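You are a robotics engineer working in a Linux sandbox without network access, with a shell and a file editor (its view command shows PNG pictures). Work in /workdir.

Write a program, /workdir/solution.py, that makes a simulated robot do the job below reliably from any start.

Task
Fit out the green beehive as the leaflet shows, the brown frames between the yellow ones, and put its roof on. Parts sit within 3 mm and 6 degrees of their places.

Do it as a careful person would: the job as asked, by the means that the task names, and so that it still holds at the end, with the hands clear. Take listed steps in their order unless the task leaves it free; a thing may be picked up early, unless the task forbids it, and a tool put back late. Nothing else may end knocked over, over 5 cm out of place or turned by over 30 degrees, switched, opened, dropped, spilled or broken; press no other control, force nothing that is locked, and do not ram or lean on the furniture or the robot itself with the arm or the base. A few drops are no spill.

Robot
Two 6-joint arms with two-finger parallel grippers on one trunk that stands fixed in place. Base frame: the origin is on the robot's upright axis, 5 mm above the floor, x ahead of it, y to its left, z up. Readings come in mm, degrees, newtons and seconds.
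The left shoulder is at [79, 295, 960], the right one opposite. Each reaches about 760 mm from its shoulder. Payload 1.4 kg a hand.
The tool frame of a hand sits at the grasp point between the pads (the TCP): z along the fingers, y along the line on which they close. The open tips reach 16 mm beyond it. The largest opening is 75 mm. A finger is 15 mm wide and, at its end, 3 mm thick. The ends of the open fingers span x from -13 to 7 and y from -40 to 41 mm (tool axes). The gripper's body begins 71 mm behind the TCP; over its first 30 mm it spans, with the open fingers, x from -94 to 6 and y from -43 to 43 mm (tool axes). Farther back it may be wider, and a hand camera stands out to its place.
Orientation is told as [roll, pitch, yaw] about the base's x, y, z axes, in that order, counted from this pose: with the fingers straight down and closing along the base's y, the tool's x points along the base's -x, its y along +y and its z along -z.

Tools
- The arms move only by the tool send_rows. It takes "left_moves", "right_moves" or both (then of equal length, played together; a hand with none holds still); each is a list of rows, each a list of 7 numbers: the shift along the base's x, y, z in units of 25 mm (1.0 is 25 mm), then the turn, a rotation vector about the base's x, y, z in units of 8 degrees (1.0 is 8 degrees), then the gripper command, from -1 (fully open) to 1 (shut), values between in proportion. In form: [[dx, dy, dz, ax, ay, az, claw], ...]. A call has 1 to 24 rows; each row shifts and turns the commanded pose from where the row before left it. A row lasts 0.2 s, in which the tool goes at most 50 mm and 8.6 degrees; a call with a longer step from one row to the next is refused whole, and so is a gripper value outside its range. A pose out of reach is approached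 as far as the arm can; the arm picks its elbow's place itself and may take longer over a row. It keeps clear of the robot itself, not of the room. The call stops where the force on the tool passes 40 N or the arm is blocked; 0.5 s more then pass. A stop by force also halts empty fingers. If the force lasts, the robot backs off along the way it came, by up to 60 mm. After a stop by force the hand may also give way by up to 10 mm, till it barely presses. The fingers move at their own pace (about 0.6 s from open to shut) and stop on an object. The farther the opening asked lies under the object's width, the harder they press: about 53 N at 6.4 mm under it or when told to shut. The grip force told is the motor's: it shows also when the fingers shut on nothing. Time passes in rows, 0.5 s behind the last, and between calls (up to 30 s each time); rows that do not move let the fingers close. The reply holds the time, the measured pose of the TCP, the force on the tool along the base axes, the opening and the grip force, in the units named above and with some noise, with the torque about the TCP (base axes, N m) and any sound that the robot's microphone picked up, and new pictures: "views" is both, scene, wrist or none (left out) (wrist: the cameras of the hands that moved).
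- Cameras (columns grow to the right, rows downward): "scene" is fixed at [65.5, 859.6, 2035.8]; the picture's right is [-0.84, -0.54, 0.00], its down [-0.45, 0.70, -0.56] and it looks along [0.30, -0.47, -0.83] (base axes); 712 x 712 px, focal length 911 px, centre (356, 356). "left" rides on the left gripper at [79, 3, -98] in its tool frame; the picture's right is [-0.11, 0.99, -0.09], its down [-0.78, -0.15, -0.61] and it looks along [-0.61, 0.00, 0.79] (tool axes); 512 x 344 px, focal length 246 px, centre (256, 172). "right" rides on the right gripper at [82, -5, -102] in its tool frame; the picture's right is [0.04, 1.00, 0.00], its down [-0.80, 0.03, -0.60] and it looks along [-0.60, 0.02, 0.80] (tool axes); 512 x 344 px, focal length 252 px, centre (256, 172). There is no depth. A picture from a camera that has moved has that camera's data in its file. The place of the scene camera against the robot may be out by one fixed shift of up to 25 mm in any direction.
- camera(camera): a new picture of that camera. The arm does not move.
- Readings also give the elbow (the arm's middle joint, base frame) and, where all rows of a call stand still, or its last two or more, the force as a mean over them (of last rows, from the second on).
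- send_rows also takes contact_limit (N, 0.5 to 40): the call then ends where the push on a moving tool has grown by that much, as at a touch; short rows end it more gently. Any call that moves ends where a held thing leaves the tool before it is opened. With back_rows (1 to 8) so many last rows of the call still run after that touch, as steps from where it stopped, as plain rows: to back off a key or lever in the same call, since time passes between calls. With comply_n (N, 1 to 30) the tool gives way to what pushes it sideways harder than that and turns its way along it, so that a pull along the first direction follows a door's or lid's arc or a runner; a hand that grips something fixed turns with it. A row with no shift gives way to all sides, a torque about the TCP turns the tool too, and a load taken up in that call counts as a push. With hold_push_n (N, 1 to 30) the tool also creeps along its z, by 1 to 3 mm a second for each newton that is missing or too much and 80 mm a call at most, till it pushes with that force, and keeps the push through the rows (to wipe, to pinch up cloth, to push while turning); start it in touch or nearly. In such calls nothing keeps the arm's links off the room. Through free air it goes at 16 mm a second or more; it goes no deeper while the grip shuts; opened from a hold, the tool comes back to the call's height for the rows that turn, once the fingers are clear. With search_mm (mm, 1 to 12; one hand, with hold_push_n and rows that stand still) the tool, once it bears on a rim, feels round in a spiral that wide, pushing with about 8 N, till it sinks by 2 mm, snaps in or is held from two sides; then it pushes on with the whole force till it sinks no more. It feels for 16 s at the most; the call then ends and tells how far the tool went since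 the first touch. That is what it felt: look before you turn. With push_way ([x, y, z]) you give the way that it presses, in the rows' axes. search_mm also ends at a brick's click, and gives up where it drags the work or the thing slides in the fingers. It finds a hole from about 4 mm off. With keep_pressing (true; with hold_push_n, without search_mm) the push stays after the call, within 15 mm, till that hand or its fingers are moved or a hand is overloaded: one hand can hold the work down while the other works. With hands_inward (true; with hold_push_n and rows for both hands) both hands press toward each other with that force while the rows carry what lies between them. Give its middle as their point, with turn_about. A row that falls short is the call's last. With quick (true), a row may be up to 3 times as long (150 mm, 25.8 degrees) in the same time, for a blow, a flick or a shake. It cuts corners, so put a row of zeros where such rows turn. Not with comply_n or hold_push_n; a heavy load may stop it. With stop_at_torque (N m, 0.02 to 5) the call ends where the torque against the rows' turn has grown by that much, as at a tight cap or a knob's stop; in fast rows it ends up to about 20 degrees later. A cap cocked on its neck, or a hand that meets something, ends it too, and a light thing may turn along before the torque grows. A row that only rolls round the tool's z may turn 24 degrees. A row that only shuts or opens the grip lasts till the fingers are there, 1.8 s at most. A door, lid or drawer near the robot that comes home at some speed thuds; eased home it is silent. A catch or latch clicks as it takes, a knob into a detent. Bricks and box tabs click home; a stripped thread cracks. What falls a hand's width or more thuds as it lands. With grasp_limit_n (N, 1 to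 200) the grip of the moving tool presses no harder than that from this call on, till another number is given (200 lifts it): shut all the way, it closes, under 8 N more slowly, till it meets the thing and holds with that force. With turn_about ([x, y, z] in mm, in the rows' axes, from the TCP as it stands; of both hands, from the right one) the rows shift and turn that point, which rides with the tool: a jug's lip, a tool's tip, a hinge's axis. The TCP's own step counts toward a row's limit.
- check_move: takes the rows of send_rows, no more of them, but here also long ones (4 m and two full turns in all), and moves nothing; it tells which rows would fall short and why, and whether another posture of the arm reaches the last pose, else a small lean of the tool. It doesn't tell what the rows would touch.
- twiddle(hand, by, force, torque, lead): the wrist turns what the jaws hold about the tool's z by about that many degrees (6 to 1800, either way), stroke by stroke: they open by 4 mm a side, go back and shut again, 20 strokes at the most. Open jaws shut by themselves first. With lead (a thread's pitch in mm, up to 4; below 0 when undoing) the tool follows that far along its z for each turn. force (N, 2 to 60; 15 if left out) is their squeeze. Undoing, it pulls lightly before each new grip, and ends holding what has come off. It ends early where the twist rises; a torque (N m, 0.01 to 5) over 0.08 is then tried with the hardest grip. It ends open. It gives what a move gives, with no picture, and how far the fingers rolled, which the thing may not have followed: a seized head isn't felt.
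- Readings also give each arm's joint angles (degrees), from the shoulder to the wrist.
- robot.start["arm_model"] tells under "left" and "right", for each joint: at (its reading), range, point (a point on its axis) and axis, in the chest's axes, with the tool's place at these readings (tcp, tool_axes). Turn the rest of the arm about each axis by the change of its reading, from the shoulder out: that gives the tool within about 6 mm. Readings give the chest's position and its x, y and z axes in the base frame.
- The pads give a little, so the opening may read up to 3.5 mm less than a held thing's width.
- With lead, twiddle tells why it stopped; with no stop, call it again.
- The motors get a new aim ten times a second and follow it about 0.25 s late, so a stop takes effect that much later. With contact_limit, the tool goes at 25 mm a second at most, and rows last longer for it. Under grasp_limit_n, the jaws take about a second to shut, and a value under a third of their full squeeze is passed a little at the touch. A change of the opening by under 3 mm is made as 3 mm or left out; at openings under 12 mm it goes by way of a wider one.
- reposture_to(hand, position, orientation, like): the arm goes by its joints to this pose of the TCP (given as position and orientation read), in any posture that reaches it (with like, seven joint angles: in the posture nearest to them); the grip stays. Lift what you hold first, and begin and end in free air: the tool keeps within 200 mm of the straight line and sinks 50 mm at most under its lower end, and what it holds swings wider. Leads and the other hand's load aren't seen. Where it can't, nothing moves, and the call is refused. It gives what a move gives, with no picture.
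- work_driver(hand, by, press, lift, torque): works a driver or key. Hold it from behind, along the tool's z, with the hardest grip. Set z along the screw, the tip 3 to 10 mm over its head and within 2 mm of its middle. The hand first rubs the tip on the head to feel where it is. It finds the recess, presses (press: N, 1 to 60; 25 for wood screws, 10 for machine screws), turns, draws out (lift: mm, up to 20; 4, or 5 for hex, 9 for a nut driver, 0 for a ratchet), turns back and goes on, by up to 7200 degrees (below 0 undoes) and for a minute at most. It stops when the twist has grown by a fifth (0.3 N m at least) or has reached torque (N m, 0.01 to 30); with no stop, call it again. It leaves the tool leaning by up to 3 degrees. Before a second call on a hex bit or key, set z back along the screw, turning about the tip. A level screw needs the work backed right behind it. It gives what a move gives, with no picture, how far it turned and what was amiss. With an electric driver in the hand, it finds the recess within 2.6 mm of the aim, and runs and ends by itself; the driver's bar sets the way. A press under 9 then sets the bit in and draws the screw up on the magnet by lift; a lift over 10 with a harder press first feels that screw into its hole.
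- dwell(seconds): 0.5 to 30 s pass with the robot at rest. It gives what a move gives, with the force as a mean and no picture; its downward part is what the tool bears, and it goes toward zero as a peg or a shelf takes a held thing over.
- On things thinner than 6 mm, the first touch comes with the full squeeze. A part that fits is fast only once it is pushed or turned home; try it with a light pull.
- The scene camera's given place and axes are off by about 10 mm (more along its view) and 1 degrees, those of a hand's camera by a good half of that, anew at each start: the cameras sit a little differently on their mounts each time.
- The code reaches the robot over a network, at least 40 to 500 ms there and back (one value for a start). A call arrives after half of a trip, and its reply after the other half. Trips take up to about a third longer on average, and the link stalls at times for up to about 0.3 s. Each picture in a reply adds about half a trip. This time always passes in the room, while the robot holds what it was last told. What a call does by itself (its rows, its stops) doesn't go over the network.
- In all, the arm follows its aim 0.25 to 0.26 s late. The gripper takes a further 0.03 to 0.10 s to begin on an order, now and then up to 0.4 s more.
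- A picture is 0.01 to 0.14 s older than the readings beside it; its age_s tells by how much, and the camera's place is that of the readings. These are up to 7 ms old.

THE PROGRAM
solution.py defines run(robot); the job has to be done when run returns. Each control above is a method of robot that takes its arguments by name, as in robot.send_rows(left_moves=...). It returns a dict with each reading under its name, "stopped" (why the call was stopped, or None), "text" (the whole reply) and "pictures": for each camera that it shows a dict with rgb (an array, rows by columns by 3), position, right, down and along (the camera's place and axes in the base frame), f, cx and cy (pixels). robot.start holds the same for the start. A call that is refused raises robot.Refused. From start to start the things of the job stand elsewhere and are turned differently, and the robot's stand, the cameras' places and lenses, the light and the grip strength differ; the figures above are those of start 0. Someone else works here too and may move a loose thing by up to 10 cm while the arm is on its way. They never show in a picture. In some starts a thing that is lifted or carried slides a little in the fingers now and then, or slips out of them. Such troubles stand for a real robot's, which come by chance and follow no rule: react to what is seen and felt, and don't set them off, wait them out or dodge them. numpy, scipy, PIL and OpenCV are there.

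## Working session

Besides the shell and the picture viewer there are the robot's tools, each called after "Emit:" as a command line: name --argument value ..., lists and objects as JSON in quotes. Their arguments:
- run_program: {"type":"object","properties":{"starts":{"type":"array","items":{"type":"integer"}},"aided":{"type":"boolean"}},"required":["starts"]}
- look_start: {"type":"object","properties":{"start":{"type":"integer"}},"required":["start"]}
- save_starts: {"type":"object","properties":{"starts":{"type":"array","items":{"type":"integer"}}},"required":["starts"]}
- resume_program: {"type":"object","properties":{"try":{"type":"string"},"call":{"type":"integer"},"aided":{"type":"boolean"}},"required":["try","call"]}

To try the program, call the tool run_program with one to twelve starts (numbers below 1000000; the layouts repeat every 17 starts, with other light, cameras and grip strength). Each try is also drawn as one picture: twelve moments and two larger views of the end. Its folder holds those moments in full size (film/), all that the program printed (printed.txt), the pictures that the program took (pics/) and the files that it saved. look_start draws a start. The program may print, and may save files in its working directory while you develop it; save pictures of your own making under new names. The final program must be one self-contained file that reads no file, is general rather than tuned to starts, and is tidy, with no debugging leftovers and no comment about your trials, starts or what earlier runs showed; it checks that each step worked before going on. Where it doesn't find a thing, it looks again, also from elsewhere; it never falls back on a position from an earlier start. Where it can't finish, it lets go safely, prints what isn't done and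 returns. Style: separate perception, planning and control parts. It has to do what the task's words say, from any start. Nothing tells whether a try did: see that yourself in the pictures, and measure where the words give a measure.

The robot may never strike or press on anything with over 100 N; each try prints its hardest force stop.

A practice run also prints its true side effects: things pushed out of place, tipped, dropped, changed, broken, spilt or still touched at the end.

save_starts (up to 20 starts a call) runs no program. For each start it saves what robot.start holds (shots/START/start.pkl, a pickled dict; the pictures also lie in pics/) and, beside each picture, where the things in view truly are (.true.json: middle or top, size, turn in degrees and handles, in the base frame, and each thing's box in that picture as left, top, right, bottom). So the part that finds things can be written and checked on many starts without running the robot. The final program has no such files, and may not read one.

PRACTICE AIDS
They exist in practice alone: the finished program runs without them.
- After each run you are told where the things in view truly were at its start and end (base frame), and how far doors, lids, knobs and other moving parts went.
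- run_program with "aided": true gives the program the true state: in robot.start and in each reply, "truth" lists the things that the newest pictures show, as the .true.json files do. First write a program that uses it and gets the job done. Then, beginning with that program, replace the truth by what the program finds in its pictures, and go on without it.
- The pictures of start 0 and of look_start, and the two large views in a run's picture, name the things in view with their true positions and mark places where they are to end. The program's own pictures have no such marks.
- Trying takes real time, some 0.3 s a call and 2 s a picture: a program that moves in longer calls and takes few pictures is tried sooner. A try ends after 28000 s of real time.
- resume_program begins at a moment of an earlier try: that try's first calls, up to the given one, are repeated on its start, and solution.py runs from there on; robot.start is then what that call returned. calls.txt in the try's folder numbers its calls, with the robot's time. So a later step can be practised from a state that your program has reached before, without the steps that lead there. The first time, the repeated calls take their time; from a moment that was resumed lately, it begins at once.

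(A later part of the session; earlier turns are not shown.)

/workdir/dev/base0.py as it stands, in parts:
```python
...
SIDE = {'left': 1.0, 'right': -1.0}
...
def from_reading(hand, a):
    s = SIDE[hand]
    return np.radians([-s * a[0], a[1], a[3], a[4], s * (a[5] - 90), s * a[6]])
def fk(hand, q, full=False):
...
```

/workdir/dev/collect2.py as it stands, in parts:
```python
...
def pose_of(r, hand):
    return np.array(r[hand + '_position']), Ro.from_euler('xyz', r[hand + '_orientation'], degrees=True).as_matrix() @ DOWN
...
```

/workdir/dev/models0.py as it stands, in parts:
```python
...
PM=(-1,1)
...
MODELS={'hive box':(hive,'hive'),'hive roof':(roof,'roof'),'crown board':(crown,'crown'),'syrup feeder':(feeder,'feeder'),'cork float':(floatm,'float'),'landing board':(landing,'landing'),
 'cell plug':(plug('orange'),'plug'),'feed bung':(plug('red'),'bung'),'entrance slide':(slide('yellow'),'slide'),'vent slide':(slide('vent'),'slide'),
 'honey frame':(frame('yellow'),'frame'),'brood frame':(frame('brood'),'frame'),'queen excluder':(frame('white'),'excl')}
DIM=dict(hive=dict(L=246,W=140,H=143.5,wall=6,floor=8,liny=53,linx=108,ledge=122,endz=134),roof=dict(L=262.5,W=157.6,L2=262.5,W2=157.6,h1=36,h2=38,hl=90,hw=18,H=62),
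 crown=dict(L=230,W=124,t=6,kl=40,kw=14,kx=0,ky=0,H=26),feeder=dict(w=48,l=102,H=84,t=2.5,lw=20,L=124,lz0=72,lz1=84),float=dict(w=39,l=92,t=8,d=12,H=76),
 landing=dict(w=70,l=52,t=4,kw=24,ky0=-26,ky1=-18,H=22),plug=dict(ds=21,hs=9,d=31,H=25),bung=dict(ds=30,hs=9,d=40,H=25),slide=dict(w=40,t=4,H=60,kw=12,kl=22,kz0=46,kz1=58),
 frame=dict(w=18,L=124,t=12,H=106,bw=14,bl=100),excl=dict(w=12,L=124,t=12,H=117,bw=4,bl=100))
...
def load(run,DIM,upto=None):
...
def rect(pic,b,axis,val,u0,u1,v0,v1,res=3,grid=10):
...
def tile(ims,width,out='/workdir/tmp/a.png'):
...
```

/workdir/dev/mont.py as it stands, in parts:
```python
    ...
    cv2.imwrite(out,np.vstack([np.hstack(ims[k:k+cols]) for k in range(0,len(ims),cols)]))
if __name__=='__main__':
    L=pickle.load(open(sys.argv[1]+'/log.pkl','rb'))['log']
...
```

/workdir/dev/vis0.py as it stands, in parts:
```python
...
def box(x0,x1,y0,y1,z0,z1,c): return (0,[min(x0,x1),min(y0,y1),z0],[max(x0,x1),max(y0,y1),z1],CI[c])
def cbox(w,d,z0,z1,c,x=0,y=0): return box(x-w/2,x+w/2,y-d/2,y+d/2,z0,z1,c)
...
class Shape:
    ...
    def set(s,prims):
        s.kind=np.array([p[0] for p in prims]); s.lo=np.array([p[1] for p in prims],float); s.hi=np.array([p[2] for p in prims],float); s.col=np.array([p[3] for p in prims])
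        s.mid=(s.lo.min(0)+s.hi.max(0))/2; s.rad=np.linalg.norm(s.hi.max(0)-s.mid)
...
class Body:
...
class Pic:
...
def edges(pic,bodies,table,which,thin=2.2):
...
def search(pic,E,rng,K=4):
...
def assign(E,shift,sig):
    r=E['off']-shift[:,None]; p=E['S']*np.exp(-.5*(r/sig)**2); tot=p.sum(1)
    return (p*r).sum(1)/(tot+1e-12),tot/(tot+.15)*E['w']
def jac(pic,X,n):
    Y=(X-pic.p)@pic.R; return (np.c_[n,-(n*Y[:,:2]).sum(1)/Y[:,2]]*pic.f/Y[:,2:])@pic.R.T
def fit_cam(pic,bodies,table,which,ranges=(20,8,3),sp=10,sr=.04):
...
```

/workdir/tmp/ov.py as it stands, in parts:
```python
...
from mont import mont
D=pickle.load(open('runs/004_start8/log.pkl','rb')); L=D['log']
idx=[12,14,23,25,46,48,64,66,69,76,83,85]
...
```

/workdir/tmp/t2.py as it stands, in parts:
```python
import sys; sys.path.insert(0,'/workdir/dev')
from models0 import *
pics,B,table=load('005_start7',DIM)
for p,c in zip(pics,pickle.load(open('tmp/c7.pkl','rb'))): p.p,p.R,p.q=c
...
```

View /workdir/tmp/a.png

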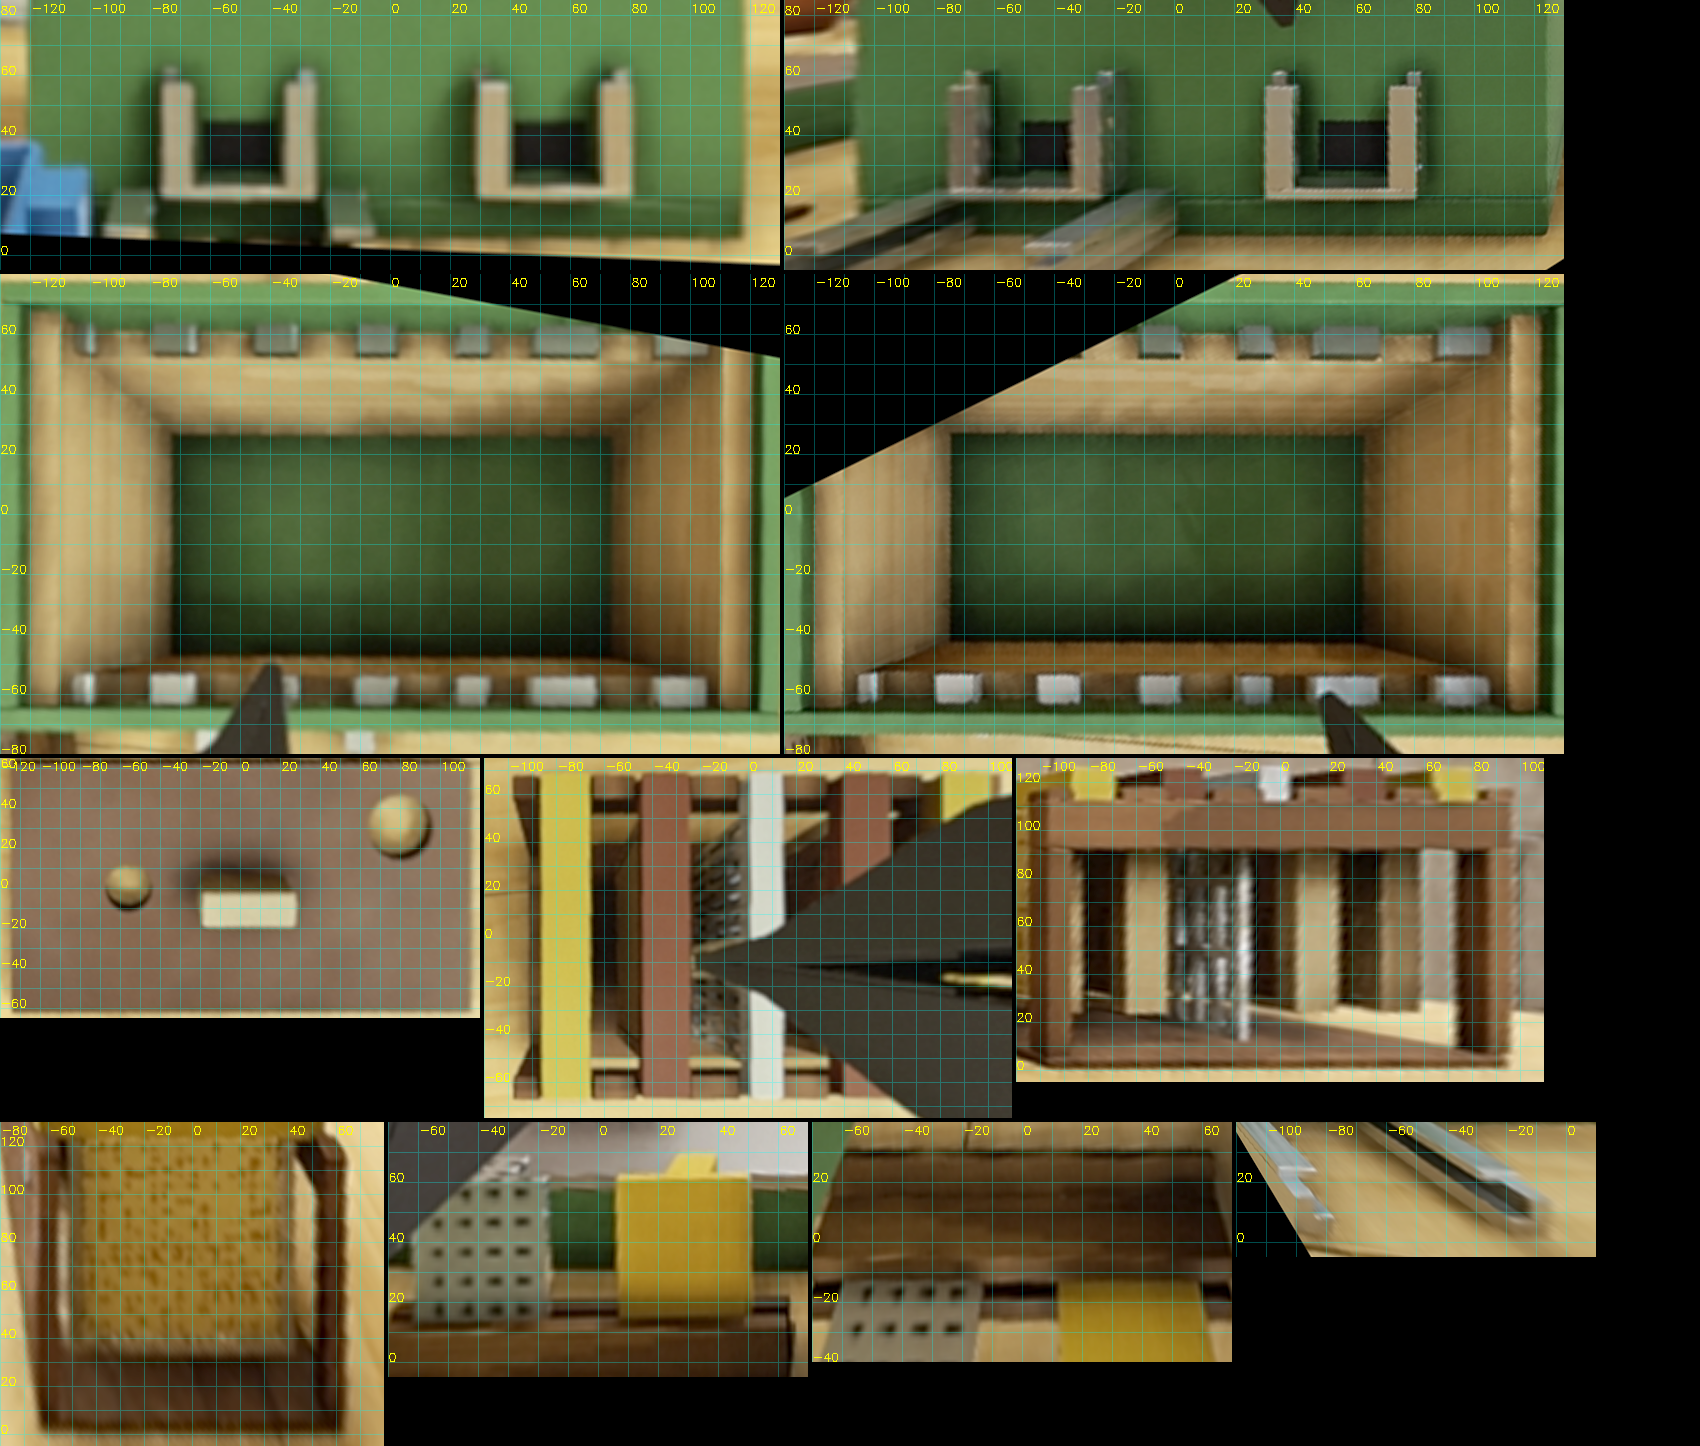

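```bash
cd /workdir && cat >> dev/models0.py <<'EOF'
def rack(d):
    L,W=d['L']/2,d['W']/2
    P=[box(-L,L,-W,W,0,d['t'],'wood')]
    for s in PM:
        P+=[box(-L,L,s*d['ry0'],s*d['ry1'],d['rz0'],d['rz1'],'wood')]
        for u in PM:
            P+=[box(u*L,u*d['px'],s*d['ry0'],s*d['ry1'],d['t'],d['rz0'],'wood')]
            P+=[box(u*a,u*b,s*d['ry0'],s*d['ry1'],d['rz1'],d['H'],'wood') for a,b in ((d['a0'],d['b0']),(d['a1'],d['b1']),(d['a2'],L))]
    return P
def holder(d): return [cbox(120,50,0,d['t'],'wood')]+[box(-60,60,s*d['y0'],s*d['y1'],d['t'],d['H'],'wood') for s in PM]
MODELS['frame rest']=(rack,'rack'); MODELS['slide holder']=(holder,'holder')
DIM['rack']=dict(L=195,W=128.6,t=6,ry0=54,ry1=64.3,rz0=90,rz1=112,px=87,H=117.6,a0=10,b0=28,a1=48,b1=66,a2=86)
DIM['holder']=dict(t=6,y0=3,y1=8,H=28)
DIM['hive'].update(gx0=-50,gx1=55,go=25.5,gi=21,gl=15.5,gd1=6,gd2=9,gz0=19,gz1=23,gz2=57,gz3=60,ew=14,ez0=26,ez1=42,bl=30,bl2=30,bi=36,bo=42,bd=32.6,bd2=28,bz0=5,bz1=10,bz2=16,bz3=19,spy=53,spz=128)
for k,(a,b) in enumerate([(-105,-100),(-80,-66),(-46,-32),(-12,2),(22,33),(47,69),(88,105)]): DIM['hive'][f'sa{k}']=a; DIM['hive'][f'sb{k}']=b
DIM['crown'].update(d0=22,x0=-56,y0=0,d1=30,x1=78,y1=30,kl=44,kw=16)
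import json,os
if os.path.exists('/workdir/dev/dim.json'):
    for k,v in json.load(open('/workdir/dev/dim.json')).items(): DIM[k].update(v)
EOF
cat > dev/ba.py <<'EOF'
import sys; sys.path.insert(0,'/workdir/dev')
from models0 import *
RUNS=[('005_start7',None),('005_start2',None),('005_start13',None),('004_start8',None),('004_start12',68)]
sets=[]
for r,u in RUNS:
    pics,B,table=load(r,DIM,u)
    f=f'/workdir/tmp/ba_{r}.pkl'
    for b in B: b.p0,b.R0=b.p.copy(),b.R.copy()
    S=dict(run=r,pics=pics,B=B,table=table,file=f,which=[j for j,b in enumerate(B) if b.k!='holder' and not(r=='005_start13' and b.k=='landing')],s0=B[0].s)
    if os.path.exists(f):
        c,bb=pickle.load(open(f,'rb'))
        for p,a in zip(pics,c): p.p,p.R,p.q,p.f,p.c=a[:5]
        for b,a in zip(B,bb): b.p,b.R,b.s=a
    else:
        for p in pics:
            best=None
            for rr in ((20,8,3),(34,16,8,3),(10,5,3)):
                p.p,p.R=p.p0.copy(),p.R0.copy()
                if fit_cam(p,B,table,S['which'],rr,15) is None: p.q=0
                if best is None or p.q>best[2]: best=p.p,p.R,p.q
                if p.q>.6: break
            p.p,p.R,p.q=best
    sets.append(S)
if __name__=='__main__':
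  keys=[(k,n) for k in DIM for n in DIM[k] if k!='holder']; ki={k:i for i,k in enumerate(keys)}
  n=len(keys)
  for S in sets: S['o']=n; n+=6*len(S['B'])+1+9
  for it,(rng,sig) in enumerate(eval(sys.argv[1])):
    dS={}
    for b in sets[0]['B']+sets[1]['B']:
        if b.k in dS or b.k=='holder': continue
        base=b.f(DIM[b.k]); arr=lambda P:np.array([[p[1],p[2]] for p in P],float)
        dS[b.k]=np.array([(arr(b.f({**DIM[b.k],m:DIM[b.k][m]+.01}))-arr(base))/.01 for m in DIM[b.k]])
    H=np.zeros((n,n)); g0=np.zeros(n); tot=0;cnt=0
    for S in sets:
        B=S['B']; o=S['o']; nb=len(B)
        for p in S['pics']:
            if p.q<.4: continue
            E=fit_cam(p,B,S['table'],S['which'],(3,),25,.06)
            if E is None: p.q=0; continue
            E=search(p,edges(p,B,S['table'],S['which']),rng); r,w=assign(E,np.zeros(len(E['X'])),sig); tot+=w.sum(); cnt+=E['w'].sum()
            g=jac(p,E['X'],E['n']); Jc=-np.c_[g,np.cross(E['X']-p.p,g)]; J=np.zeros((len(r),len(keys)+6*nb+10))
            for j in np.unique(E['J']):
                m=E['J']==j; b=B[j]; a=len(keys)+6*j
                J[m,a:a+6]=np.c_[g[m],np.cross(E['X'][m]-b.p,g[m])]; J[m,-10]=((E['X'][m]-b.p)*g[m]).sum(1)/b.s
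                d=dS[b.k][:,E['I'][m]]; dP=d[:,:,0]*(1-E['F'][m])+d[:,:,1]*E['F'][m]
                a=ki[b.k,next(iter(DIM[b.k]))]; J[m,a:a+len(d)]=np.einsum('knj,nj->nk',dP,g[m]@b.R)*b.s
            ci=['left','right','scene'].index(p.cam)
            J[:,-9+3*ci]=((E['uv']-p.c)*E['n']).sum(1); J[:,-8+3*ci]=E['n'][:,0]; J[:,-7+3*ci]=E['n'][:,1]
            W=w*.3; Hcc=Jc.T@(Jc*W[:,None])+np.diag([1e-3]*3+[300]*3); Hcx=Jc.T@(J*W[:,None]); K=np.linalg.solve(Hcc,np.c_[Hcx,Jc.T@(W*r)])
            idx=np.r_[np.arange(len(keys)),o+np.arange(6*nb+10)]
            H[np.ix_(idx,idx)]+=J.T@(J*W[:,None])-Hcx.T@K[:,:-1]; g0[idx]+=J.T@(W*r)-Hcx.T@K[:,-1]
        for j,b in enumerate(B):
            a=o+6*j; flat=b.k not in('slide','frame','excl')
            Pr=np.array([.5,.5,50 if flat else .5,1e7 if b.k!='slide' else 3e3,1e7,1e4]); x=np.r_[b.p-b.p0,Ro.from_matrix(b.R@b.R0.T).as_rotvec()]
            if flat: x[2]=b.p[2]-S['table']
            H[a:a+6,a:a+6]+=np.diag(Pr); g0[a:a+6]-=Pr*x
        a=o+6*nb; H[a,a]+=1e6; g0[a]-=1e6*(B[0].s-S['s0'])
        for c in range(3): H[a+1+3*c,a+1+3*c]+=1e3; H[a+2+3*c,a+2+3*c]+=.1 if c<2 else 1e3; H[a+3+3*c,a+3+3*c]+=.1 if c<2 else 1e3
    H[np.arange(len(keys)),np.arange(len(keys))]+=.3
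    for k in (('slide','H'),('frame','H'),('excl','H')): H[ki[k],ki[k]]+=1e4
    d=np.linalg.solve(H,g0)*1.3
    for (k,m),v in zip(keys,d): DIM[k][m]=float(DIM[k][m]+v)
    for S in sets:
        o=S['o']; nb=len(S['B'])
        for j,b in enumerate(S['B']):
            x=d[o+6*j:o+6*j+6]; b.p=b.p+x[:3]; b.R=Ro.from_rotvec(x[3:]).as_matrix()@b.R; b.shape.set(b.f(DIM[b.k]))
            if b.k!='holder': b.s+=d[o+6*nb]
        for p in S['pics']:
            x=d[o+6*nb+1+3*['left','right','scene'].index(p.cam):]; p.f*=1+x[0]; p.c=p.c+x[1:3]
        pickle.dump(([(p.p,p.R,p.q,p.f,p.c,getattr(p,'H',None)) for p in S['pics']],[(b.p,b.R,b.s) for b in S['B']]),open(S['file'],'wb'))
    print(it,round(tot/cnt,3),np.abs(d[:len(keys)]).max().round(2),flush=True)
  json.dump(DIM,open('/workdir/dev/dim.json','w'))
  for k in DIM: print(k,' '.join(f'{m}={v:.1f}' for m,v in DIM[k].items()))
  for S in sets:
    print(S['run'],round(S['B'][0].s,4),round(S['s0'],4),{p.cam:(round(float(p.f/p.e['f']),4),(p.c-[p.e['cx'],p.e['cy']]).round(1).tolist()) for p in S['pics']},np.percentile([p.q for p in S['pics']],[5,20,50,80]))
EOF
time python3 dev/ba.py "[(7,3)]*3+[(5,2)]*4+[(4,1.3)]*4+[(3,.9)]*4"
```

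```text
0 0.803 6.94
1 0.813 1.61
2 0.815 0.61
3 0.787 1.23
4 0.787 0.47
5 0.787 0.55
6 0.788 0.8
7 0.754 1.54
8 0.754 1.2
9 0.754 1.06
10 0.754 1.23
11 0.725 1.73
12 0.725 1.09
13 0.725 1.36
14 0.725 1.72
hive L=245.5 W=140.1 H=142.3 wall=6.7 floor=13.4 liny=54.2 linx=106.8 ledge=119.0 endz=135.0 gx0=-50.4 gx1=55.4 go=25.2 gi=20.9 gl=16.0 gd1=5.5 gd2=8.3 gz0=18.0 gz1=18.9 gz2=55.3 gz3=59.0 ew=13.0 ez0=23.0 ez1=41.0 bl=29.3 bl2=29.2 bi=35.7 bo=42.3 bd=32.3 bd2=28.1 bz0=1.1 bz1=7.2 bz2=13.9 bz3=17.0 spy=54.1 spz=125.7 sa0=-102.0 sb0=-101.9 sa1=-79.8 sb1=-66.1 sa2=-45.8 sb2=-32.1 sa3=-11.5 sb3=2.3 sa4=22.2 sb4=33.1 sa5=47.7 sb5=69.2 sa6=90.0 sb6=105.7
roof L=262.5 W=157.1 L2=261.4 W2=156.9 h1=33.2 h2=39.7 hl=98.7 hw=15.9 H=60.7
crown L=229.9 W=124.4 t=7.0 kl=43.5 kw=15.3 kx=0.3 ky=-0.1 H=24.8 d0=22.6 x0=-56.2 y0=-0.1 d1=31.6 x1=79.4 y1=30.1
feeder w=46.2 l=100.4 H=83.7 t=1.9 lw=17.6 L=123.7 lz0=70.1 lz1=83.5
float w=38.2 l=91.6 t=6.6 d=11.8 H=74.6
landing w=70.4 l=52.1 t=5.1 kw=29.2 ky0=-25.9 ky1=-16.4 H=20.9
plug ds=8.1 hs=7.9 d=30.5 H=23.4
bung ds=30.1 hs=7.9 d=39.3 H=23.7
slide w=40.0 t=4.1 H=60.0 kw=13.4 kl=21.8 kz0=44.4 kz1=59.5
frame w=18.0 L=124.0 t=13.7 H=105.9 bw=17.9 bl=97.7
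excl w=12.3 L=124.1 t=13.3 H=117.0 bw=3.6 bl=105.4
rack L=194.1 W=127.8 t=4.4 ry0=55.4 ry1=64.1 rz0=92.1 rz1=111.8 px=88.1 H=116.7 a0=8.1 b0=27.5 a1=48.8 b1=65.8 a2=87.4
holder t=6.0 y0=3.0 y1=8.0 H=28.0
005_start7 1.0444 1.0441 {'scene': (0.9968, [-0.5, -0.5]), 'left': (0.9995, [-0.4, -0.6]), 'right': (0.9988, [-0.4, -0.7])} [0.55 0.65 0.7  0.74]
005_start2 1.0736 1.0735 {'scene': (0.9959, [-0.5, -0.5]), 'left': (0.9998, [-0.5, -0.7]), 'right': (0.9985, [-0.5, -0.4])} [0.29 0.54 0.72 0.76]
005_start13 0.9682 0.9685 {'scene': (0.9919, [-0.5, -0.5]), 'left': (1.0009, [-0.6, -0.3]), 'right': (0.9991, [-0.3, -0.3])} [0.53 0.64 0.72 0.75]
004_start8 1.0708 1.0714 {'scene': (0.9915, [-0.5, -0.5]), 'left': (0.9989, [-0.3, -0.5]), 'right': (0.9991, [-0.5, -0.7])} [0.57 0.62 0.69 0.72]
004_start12 1.0396 1.0399 {'scene': (0.9915, [-0.5, -0.5]), 'left': (0.998, [-0.5, -0.5])} [0.   0.59 0.69 0.73]
real	4m42.554s
user	8m11.549s
sys	0m22.308s
```

```bash
cd /workdir && cat > dev/kinid.py <<'EOF'
import sys; sys.path.insert(0,'/workdir/dev')
from ba import *
from scipy.optimize import least_squares
data=[]
for S in sets:
    for h in SIDE:
        P=[p for p in S['pics'] if p.cam==h and p.q>.6]
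        if len(P)<15: continue
        rows=[]
        for p in P:
            fit_cam(p,S['B'],S['table'],S['which'],(3,),100,.3)
            q=from_reading(h,p.e['read'][h+'_joint angles']); tp,tR=fk(h,q)
            rows.append(dict(q=q,p=p.p,R=p.R,H=p.H,p0=p.p0,R0=p.R0,mp=tR.T@(p.p0-tp),mR=tR.T@p.R0,cmd=p.e['cmd'][h],i=p.i,read=p.e['read']))
        mp=np.mean([r['mp'] for r in rows],0); mR=Ro.from_matrix([r['mR'] for r in rows]).mean().as_matrix()
        for r in rows:
            def f(q):
                a,b=fk(h,q); return np.r_[(a+b@mp-r['p0'])/.1,Ro.from_matrix(b@mR@r['R0'].T).as_rotvec()/3e-4]
            r['q']=least_squares(f,r['q']).x
        data.append(dict(run=S['run'],h=h,rows=rows,mp=mp,mR=mR))
pickle.dump(data,open('/workdir/tmp/kin.pkl','wb'))
EOF
python3 dev/kinid.py; cat > tmp/k2.py <<'EOF'
import sys; sys.path.insert(0,'/workdir/dev')
from base0 import *
from scipy.optimize import least_squares
data=pickle.load(open('/workdir/tmp/kin.pkl','rb'))
def torque(h,q):
    P,A,Rs=fk(h,q,True)
    ms=[(1,1.47,(P[1]+P[2])/2),(2,.98,P[2]+Rs[2]@[-54,0,122]),(3,.47,P[3]+Rs[3]@[-55,0,62]),(4,.40,P[4]),(5,.55,P[4]+Rs[5]@[0,0,75])]
    t=np.zeros(6)
    for k,m,c in ms:
        for j in range(k+1): t[j]+=np.cross(c-P[j],[0,0,-9.81*m/1000])@A[j]
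    return t
if __name__=='__main__':
 for D in data:
    h=D['h']; rows=D['rows']
    for r in rows:
        r['tau']=torque(h,r['q']); C=np.linalg.inv(r['H'])+np.diag([.3**2]*3+[.001**2]*3); r['L']=np.linalg.cholesky(np.linalg.inv(C)).T
    def res(x,raw=False):
        out=[]
        for r in rows:
            q=r['q']+np.radians(x[:6]+x[12:18]*r['tau']+x[18:24]*np.tanh(r['tau']/.03)); p,R=fk(h,q)
            cp=p+R@(D['mp']+x[6:9]); cR=R@Ro.from_rotvec(np.radians(x[9:12])).as_matrix()@D['mR']
            b=np.array([60,300*SIDE[h],960]); Rb=Ro.from_rotvec(np.radians(x[27:30])).as_matrix(); cp=Rb@(cp-b)+b+x[24:27]; cR=Rb@cR
            e=np.r_[r['p']-cp,Ro.from_matrix(r['R']@cR.T).as_rotvec()]; out.append(e if raw else r['L']@e)
        return np.array(out)
    print(D['run'],h,len(rows))
    for name,sd in (('off',[3]*6+[4]*3+[.5]*3+[1e-4]*18),('+comp',[3]*6+[4]*3+[.5]*3+[1]*6+[1e-4]*12),('+lash',[3]*6+[4]*3+[.5]*3+[1]*12+[1e-4]*6),('+base',[3]*6+[4]*3+[.5]*3+[1]*12+[5]*3+[1]*3)):
        s=least_squares(lambda x:np.r_[res(x*sd).ravel(),x],np.zeros(30),loss='soft_l1',f_scale=2,max_nfev=12); x=s.x*sd; e=res(x,True)
        print('  ',name,'chi %.2f'%np.sqrt(np.median(res(x)**2)*2.2),'mm %.2f deg %.2f'%(np.median(np.linalg.norm(e[:,:3],axis=1)),np.degrees(np.median(np.linalg.norm(e[:,3:],axis=1)))),x[:12] if name=='+lash' else '',x[13:17] if name!='off' else '',x[19:23] if name=='+lash' else '',x[24:] if name=='+base' else '')
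EOF
python3 tmp/k2.py
```

```text
005_start7 left 28
   off chi 2.81 mm 1.89 deg 0.34    
   +comp chi 2.33 mm 1.76 deg 0.28  [ 0.04 -0.03  0.58  0.41]  
   +lash chi 2.34 mm 1.76 deg 0.28 [ 0.25 -0.34  0.29  0.4   0.09  0.39  7.8  -5.09 -6.8  -0.17  0.16  0.14] [ 0.04 -0.03  0.58  0.47] [-0.07  0.03 -0.14 -0.01] 
   +base chi 1.55 mm 1.21 deg 0.17  [0.05 0.   0.47 0.88]  [ 3.53  1.19 -0.93  0.16 -0.79 -0.01]
005_start7 right 48
   off chi 4.03 mm 5.45 deg 0.45    
   +comp chi 4.14 mm 5.09 deg 0.49  [0.11 0.03 0.46 0.15]  
   +lash chi 4.86 mm 6.35 deg 0.43 [  0.29  -3.47   2.99  -3.75   0.12   1.19   7.65  -0.92 -11.14   0.16  -0.13  -0.  ] [0.13 0.06 0.55 0.12] [-0.39  0.33 -0.12  0.11] 
   +base chi 2.48 mm 3.39 deg 0.25  [0.09 0.03 0.57 0.18]  [-8.95 -1.92  0.36  0.04 -0.62  0.02]
005_start2 right 43
   off chi 3.15 mm 2.04 deg 0.50    
   +comp chi 2.84 mm 2.09 deg 0.51  [ 0.05  0.04  0.38 -0.71]  
   +lash chi 2.68 mm 2.07 deg 0.46 [ 1.04 -0.93  0.63 -1.26 -2.56 -0.33  1.02 -2.87 -1.49 -0.22 -0.1   0.1 ] [ 0.05  0.05  0.33 -1.63] [-0.1   0.07  0.09  0.22] 
   +base chi 1.17 mm 0.97 deg 0.18  [0.04 0.03 0.5  0.81]  [-2.04  2.08 -0.72  0.14 -1.09  0.08]
005_start13 left 35
   off chi 4.58 mm 3.50 deg 0.63    
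   +comp chi 5.52 mm 4.14 deg 0.72  [-0.04  0.04  0.04 -0.38]  
   +lash chi 4.79 mm 3.98 deg 0.68 [ 0.75  1.63 -1.26  1.81  0.31  1.92 -6.98  2.03  4.68  0.35 -0.36 -0.14] [-0.04  0.04 -0.07 -0.22] [ 0.18 -0.14  0.11 -0.41] 
   +base chi 1.48 mm 1.12 deg 0.19  [0.03 0.06 0.57 0.7 ]  [ 9.02  1.12 -2.72  0.02 -1.29 -0.  ]
005_start13 right 36
   off chi 3.88 mm 3.39 deg 0.43    
   +comp chi 3.04 mm 3.12 deg 0.41  [ 0.05 -0.16  0.93 -0.71]  
   +lash chi 3.38 mm 3.14 deg 0.42 [ 0.62  0.04  0.33  0.39 -2.98 -1.54  0.08  3.04 -2.98  0.2  -0.52 -0.06] [ 0.05 -0.15  0.93 -1.2 ] [0.   0.04 0.08 0.12] 
   +base chi 1.41 mm 1.24 deg 0.17  [0.05 0.03 0.46 0.15]  [ 2.84  1.52 -0.14 -0.16 -1.24  0.07]
004_start8 left 46
   off chi 2.05 mm 1.43 deg 0.29    
   +comp chi 1.66 mm 1.23 deg 0.24  [0.04 0.03 0.53 0.62]  
   +lash chi 1.53 mm 1.17 deg 0.23 [ 0.07 -0.63  0.27 -0.57  0.5   3.76 -3.78 -1.49 -6.08 -0.16 -0.13 -0.04] [0.04 0.04 0.42 0.39] [-0.07  0.03  0.16  0.04] 
   +base chi 1.44 mm 1.02 deg 0.18  [0.04 0.02 0.45 0.4 ]  [-0.65  2.29 -1.06  0.08 -0.15 -0.01]
004_start8 right 33
   off chi 3.72 mm 3.00 deg 0.59    
   +comp chi 3.81 mm 2.50 deg 0.62  [-0.02 -0.01  0.25 -0.98]  
   +lash chi 3.61 mm 2.75 deg 0.61 [-0.31  0.63 -1.24  1.67  0.54  1.51  2.35  4.85 -6.76  0.02  0.39 -0.19] [-0.01  0.04  0.69 -1.13] [ 0.07 -0.14 -0.45  0.1 ] 
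   +base chi 1.30 mm 1.24 deg 0.22  [0.04 0.03 0.56 0.7 ]  [ 4.65 -0.65 -1.38 -0.08 -1.24 -0.01]
004_start12 left 44
   off chi 2.94 mm 3.22 deg 0.56    
   +comp chi 2.89 mm 2.95 deg 0.56  [-0.01 -0.01  0.37 -0.99]  
   +lash chi 2.91 mm 2.95 deg 0.58 [-0.33  0.61 -0.79  1.12  1.1  -0.59 -3.61 -0.48  4.2  -0.07  0.41  0.03] [-0.01 -0.    0.38 -1.28] [ 0.07 -0.09 -0.02  0.06] 
   +base chi 1.04 mm 1.30 deg 0.20  [0.04 0.05 0.45 1.  ]  [ 5.05 -1.16 -1.    0.08 -1.16 -0.04]
```

```bash
cd /workdir && cat > tmp/k3.py <<'EOF'
import sys; sys.path.insert(0,'/workdir/dev'); sys.path.insert(0,'/workdir/tmp')
from k2 import *
def cols(D,r):
    h=D['h']; P,A,Rs=fk(h,r['q'],True); c=r['p0']; tcp=P[6]; rad=np.pi/180
    tw=lambda a,p:np.r_[np.cross(a,c-p),a]*rad
    J=np.array([tw(A[j],P[j]) for j in range(6)]); I=np.eye(3); tr=lambda R:np.c_[R.T,np.zeros((3,3))]
    lag=np.clip(np.degrees(r['cmd']-r['q'])/.2,-1,1)
    if np.abs(r['cmd']-r['q']).max()>.06: lag*=0
    q=r['q'][:,None]
    return dict(off=J*3,mount=np.vstack([tr(Rs[5])*4,[tw(a,c)*.5 for a in Rs[5].T]]),comp=(J*r['tau'][:,None])[1:5]*[[.1],[.1],[.6],[.6]],
      glash=(J*np.tanh(r['tau']/.03)[:,None])[1:5]*.3,lash=J*lag[:,None]*.3,shift=tr(I)*5,tilt=np.array([tw(a,P[0]) for a in I[:2]]),
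      trot=np.array([tw(a,tcp) for a in Rs[5].T])*3,wrot=np.array([tw(a,tcp) for a in I])*3,jrot=np.array([tw(a,tcp) for a in (A[1],A[4])])*3,
      gain=J*(q-np.array([[0],[.4],[1.6],[.8],[0],[0]])),ecc=np.vstack([J*np.sin(q),J*np.cos(q)]),link=np.vstack([tr(R) for R in Rs[:5]])*2,
      twist=np.array([tw(a,P[k+1]) for k in range(5) for a in Rs[k].T])*.5)
def fit(D,names,show=False):
    A=[];b=[]
    for r in D['rows']:
        A.append(np.vstack([r['cols'][n] for n in names]).T); b.append(np.r_[r['p']-r['p0'],Ro.from_matrix(r['R']@r['R0'].T).as_rotvec()])
    A=np.array(A);b=np.array(b);L=np.array([r['L'] for r in D['rows']]); LA=L@A; Lb=(L@b[...,None])[...,0]; w=np.ones(len(A))
    for k in range(10):
        M=(LA*w[:,None,None]).reshape(-1,A.shape[2]); x=np.linalg.solve(M.T@M+np.eye(A.shape[2]),M.T@(Lb*w[:,None]).ravel()); e=Lb-LA@x; w=1/np.sqrt(1+(e**2).mean(1)/4)
    raw=b-A@x; out={};o=0
    for n in names: k=len(D['rows'][0]['cols'][n]); out[n]=x[o:o+k]; o+=k
    return np.sqrt(np.median((e**2).mean(1))),np.median(np.linalg.norm(raw[:,:3],axis=1)),out,raw
for D in data:
    for r in D['rows']:
        r['tau']=torque(D['h'],r['q']); C=np.linalg.inv(r['H'])+np.diag([.2**2]*3+[.0007**2]*3); r['L']=np.linalg.cholesky(np.linalg.inv(C)).T; r['cols']=cols(D,r)
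if __name__=='__main__':
    cur=['mount']; allk=list(data[0]['rows'][0]['cols'])
    for step in range(8):
        sc={n:np.array([fit(D,cur+[n])[0] for D in data]) for n in allk if n not in cur}
        n=min(sc,key=lambda k:sc[k].mean()); cur.append(n); print(n,sc[n],{k:round(float(v.mean()),2) for k,v in sc.items()})
EOF
python3 tmp/k3.py
```

```text
twist [2.69 5.57 3.07 6.18 4.52 2.18 4.78 4.52] {'off': 4.83, 'comp': 9.73, 'glash': 8.65, 'lash': 11.42, 'shift': 12.05, 'tilt': 9.99, 'trot': 13.18, 'wrot': 9.27, 'jrot': 7.13, 'gain': 10.4, 'ecc': 4.82, 'link': 10.43, 'twist': 4.19}
shift [2.7  2.78 3.01 3.59 3.73 2.08 3.47 2.8 ] {'off': 4.12, 'comp': 3.64, 'glash': 4.08, 'lash': 3.4, 'shift': 3.02, 'tilt': 3.33, 'trot': 4.17, 'wrot': 3.76, 'jrot': 3.99, 'gain': 3.38, 'ecc': 3.18, 'link': 3.38}
tilt [2.22 2.51 2.11 2.53 1.95 1.88 2.32 1.88] {'off': 2.98, 'comp': 2.72, 'glash': 2.9, 'lash': 2.35, 'tilt': 2.18, 'trot': 3.02, 'wrot': 2.5, 'jrot': 2.9, 'gain': 2.78, 'ecc': 2.61, 'link': 2.54}
lash [1.31 1.7  1.32 2.08 1.29 1.4  1.55 1.38] {'off': 2.19, 'comp': 1.6, 'glash': 2.02, 'lash': 1.5, 'trot': 2.17, 'wrot': 2.12, 'jrot': 2.14, 'gain': 1.82, 'ecc': 1.74, 'link': 1.93}
comp [0.86 1.14 1.1  1.19 0.9  1.12 1.   1.03] {'off': 1.49, 'comp': 1.04, 'glash': 1.33, 'trot': 1.5, 'wrot': 1.49, 'jrot': 1.51, 'gain': 1.32, 'ecc': 1.27, 'link': 1.37}
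glash [0.88 1.17 0.95 1.16 0.81 1.01 0.86 0.95] {'off': 1.05, 'glash': 0.97, 'trot': 1.04, 'wrot': 1.05, 'jrot': 1.04, 'gain': 1.03, 'ecc': 1.01, 'link': 1.03}
link [0.89 1.16 0.85 1.15 0.76 1.02 0.89 0.95] {'off': 0.97, 'trot': 0.98, 'wrot': 0.97, 'jrot': 0.97, 'gain': 0.98, 'ecc': 0.98, 'link': 0.96}
ecc [0.92 1.11 0.82 1.02 0.74 1.01 0.85 0.9 ] {'off': 0.96, 'trot': 0.96, 'wrot': 0.94, 'jrot': 0.95, 'gain': 0.94, 'ecc': 0.92}
```

```bash
cd /workdir && cat > tmp/k4.py <<'EOF'
import sys; sys.path.insert(0,'/workdir/dev'); sys.path.insert(0,'/workdir/tmp')
from k3 import *
base=['mount','off','shift','tilt','comp']
for D in data:
    for r in D['rows']:
        J=r['cols']['off']/3; lag=np.clip(np.degrees(r['cmd']-r['q'])/.1,-1,1)
        if np.abs(r['cmd']-r['q']).max()>.06: lag*=0
        r['cols']['lash2']=J*lag[:,None]*.3
        r['cols']['lashlin']=J*np.clip(np.degrees(r['cmd']-r['q']),-1,1)[:,None]*.3*np.abs(lag).max()
        r['cols']['mountbig']=r['cols']['mount']*3
for ex in ([],['lash'],['lash2'],['lashlin'],['lash','glash'],['lash','glash','twist'],['lash','glash','link'],['lash','glash','ecc'],['lash','glash','gain']):
    print(ex,np.array([fit(D,base+ex)[:2] for D in data]).T.ravel())
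for D in data:
    c,m,o,raw=fit(D,base+['lash','glash'])
    print(D['run'],D['h'],'off',o['off']*3,'mount',o['mount']*[4,4,4,.5,.5,.5],'shift',o['shift']*5,'tilt',o['tilt'],'\n     comp',o['comp']*[.1,.1,.6,.6],'lash',o['lash']*.3,'glash',o['glash']*.3)
EOF
python3 tmp/k4.py
```

```text
[] [1.96 1.85 1.65 1.77 1.71 1.78 1.69 1.4  1.22 1.22 1.03 0.94 1.23 0.99 1.26 1.25]
['lash'] [0.87 1.43 1.02 1.18 0.96 1.24 1.07 0.97 0.6  0.93 0.69 0.85 0.67 0.79 0.65 0.94]
['lash2'] [1.04 1.41 1.05 1.11 0.92 1.19 0.94 0.96 0.57 0.91 0.68 0.76 0.68 0.76 0.7  0.92]
['lashlin'] [1.09 1.54 1.06 1.51 1.09 1.22 1.17 1.03 0.73 0.97 0.69 0.83 0.73 0.82 0.81 0.95]
['lash', 'glash'] [1.01 1.37 0.93 1.17 0.85 1.   0.93 0.9  0.62 0.92 0.66 0.84 0.63 0.73 0.68 0.9 ]
['lash', 'glash', 'twist'] [0.89 1.15 0.95 1.14 0.8  1.02 0.85 0.94 0.55 0.82 0.61 0.72 0.62 0.76 0.76 0.9 ]
['lash', 'glash', 'link'] [1.   1.18 0.82 1.12 0.74 0.94 0.94 0.89 0.65 0.72 0.56 0.76 0.58 0.68 0.71 0.88]
['lash', 'glash', 'ecc'] [0.98 1.13 0.96 1.08 0.84 1.03 0.92 0.91 0.62 0.82 0.68 0.78 0.63 0.64 0.65 0.94]
['lash', 'glash', 'gain'] [0.94 1.27 0.95 1.12 0.87 1.01 0.92 0.89 0.6  0.87 0.62 0.8  0.63 0.69 0.65 0.89]
005_start7 left off [-0.06 -0.05  0.27  0.17 -0.19  0.87] mount [ 7.33 -5.3  -8.59 -0.28  0.17  0.15] shift [ 3.11  1.23 -1.19] tilt [ 0.1  -0.77] 
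     comp [0.05 0.03 0.47 0.62] lash [-0.18 -0.04 -0.    0.02 -0.03 -0.09] glash [-0.    0.    0.09  0.11]
005_start7 right off [ 0.04 -0.36  0.22 -2.99  0.29  1.27] mount [  9.52  -2.13 -12.33   0.14  -0.16   0.03] shift [-11.05  -1.56  -1.22] tilt [ 0.07 -0.79] 
     comp [0.06 0.02 0.46 0.55] lash [-0.15 -0.04 -0.01 -0.03 -0.09 -0.05] glash [-0.    0.    0.09  0.05]
005_start2 right off [ 0.8   0.05  0.55 -1.36 -2.45 -0.24] mount [ 1.14 -2.84 -1.51 -0.22 -0.24  0.1 ] shift [-1.75  2.06 -1.42] tilt [ 0.14 -1.14] 
     comp [0.05 0.03 0.45 0.42] lash [-0.16 -0.02  0.01 -0.03 -0.04 -0.05] glash [0.   0.01 0.18 0.14]
005_start13 left off [-0.1   0.4   0.19  1.93  0.21  2.63] mount [-8.78  3.48  6.58  0.61 -0.7  -0.21] shift [ 9.04  1.29 -3.26] tilt [-0.02 -1.3 ] 
     comp [0.04 0.03 0.51 0.61] lash [-0.18 -0.05 -0.01 -0.05 -0.05 -0.05] glash [0.   0.   0.02 0.08]
005_start13 right off [ 0.76  0.88  0.25  0.19 -2.36 -2.19] mount [-0.48  3.16 -5.62  0.33 -0.67 -0.05] shift [ 2.93  0.8  -0.75] tilt [-0.02 -1.43] 
     comp [0.04 0.   0.44 0.54] lash [-0.14 -0.07 -0.01  0.01 -0.02 -0.04] glash [0.01 0.   0.09 0.1 ]
004_start8 left off [-0.07 -0.17 -0.18 -0.36  0.4   3.97] mount [-4.4  -1.6  -6.42 -0.26 -0.12 -0.06] shift [-0.85  2.28 -1.25] tilt [ 0.06 -0.3 ] 
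     comp [0.03 0.03 0.36 0.6 ] lash [-0.18 -0.04 -0.01 -0.02 -0.03 -0.04] glash [-0.   -0.    0.14  0.08]
004_start8 right off [-0.04  0.59  0.18  0.74  0.6   1.18] mount [ 1.21  3.88 -9.29  0.07  0.4  -0.16] shift [ 4.95 -0.66 -1.84] tilt [-0.08 -1.25] 
     comp [0.05 0.   0.48 0.64] lash [-0.21 -0.04  0.   -0.03 -0.03 -0.01] glash [0.01 0.   0.06 0.09]
004_start12 left off [-0.33  0.45  0.39  0.43  1.02 -0.47] mount [-4.87 -0.44  1.71 -0.01  0.32  0.02] shift [ 4.99 -1.16 -1.36] tilt [ 0.05 -1.19] 
     comp [0.04 0.05 0.38 0.81] lash [-0.16 -0.05 -0.01 -0.02 -0.01 -0.03] glash [ 0.    0.    0.11 -0.  ]
```

```bash
cd /workdir
cat > tmp/g1.py <<'EOF'
import sys; sys.path.insert(0,'/workdir/dev'); sys.path.insert(0,'/workdir/tmp')
from k3 import *
from models0 import *
names=['mount','off','shift','tilt','comp','lash','glash']
def campose(D,o,q,cmd):
    tp,tR=fk(D['h'],q); r=dict(q=q,cmd=cmd,p0=tp+tR@D['mp'],tau=torque(D['h'],q)); c=cols(D,r); d=sum(o[n]@c[n] for n in names)
    return r['p0']+d[:3],Ro.from_rotvec(d[3:]).as_matrix()@tR@D['mR']
ims=[]
views=[]
for run in ('005_start7','005_start13'):
    Ds={D['h']:D for D in data if D['run']==run}; O={h:fit(D,names)[2] for h,D in Ds.items()}
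    for i,e in enumerate(pickle.load(open(f'runs/{run}/log.pkl','rb'))['log']):
        if e['tag']!='grip': continue
        c={h:campose(Ds[h],O[h],from_reading(h,e['read'][h+'_joint angles']),e['cmd'][h]) for h in SIDE}
        p=Pic(e); p.p,p.R=c['right']; R=c['left'][1]@Ds['left']['mR'].T; b=Body('g',None,c['left'][0]-R@Ds['left']['mp'],R,1)
        v=(p.p-b.p)@b.R; views.append((p,b,v,run,i)); print(run,i,v)
pickle.dump(views,open('tmp/gv.pkl','wb'))
EOF
python3 tmp/g1.py
```

```text
005_start7 80 [ -72.37 -169.34 -298.72]
005_start7 81 [  -8.65 -232.17  103.16]
005_start7 82 [-238.55 -180.15  -10.98]
005_start7 83 [ 172.3  -187.76 -161.09]
005_start7 84 [ -39.31 -278.61 -147.95]
005_start7 85 [-226.01 -229.86 -181.25]
005_start7 86 [  -0.31 -312.91  -18.43]
005_start7 87 [  58.23 -193.18 -269.81]
005_start13 77 [ -53.84 -158.83 -318.65]
005_start13 78 [  89.47 -259.32   66.69]
005_start13 79 [-241.67 -213.22    6.98]
005_start13 80 [ 166.41 -135.01 -214.22]
005_start13 81 [ -43.12 -286.37 -170.21]
005_start13 82 [-194.31 -213.73 -185.44]
005_start13 83 [ 116.54 -259.91  -91.58]
005_start13 84 [ -68.01 -290.83    9.39]
```

```bash
cd /workdir && cat > tmp/g2.py <<'EOF'
import sys; sys.path.insert(0,'/workdir/dev')
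from models0 import *
V=pickle.load(open('tmp/gv.pkl','rb'))
ims=[]
for k,ax,val in ((4,1,0),(4,1,-40),(6,1,-40),(14,1,-40),(15,1,-40)):
    p,b=V[k][:2]; p.rgb=(255*(p.rgb/255)**.7).astype(np.uint8) if (k,val)!=(4,-40) else p.rgb
    ims.append(rect(p,b,ax,val,-150,110,-290,30,1.6) if val==0 else rect(p,b,ax,val,-105,25,-110,30,3))
p,b=V[3][:2]; p.rgb=(255*(p.rgb/255)**.7).astype(np.uint8); ims.append(rect(p,b,0,0,-100,100,-110,30,2.5))
L=pickle.load(open('runs/004_start8/log.pkl','rb'))['log']
for i in (12,):
    e=L[i]; p=Pic(e); tp,tR=pose_of(e['read'],'left'); ims.append(rect(p,Body('g',None,tp,tR,1),0,5,-95,95,-95,30,4))
tile(ims,1700)
EOF
python3 tmp/g2.py
```

```text
(no output)
```

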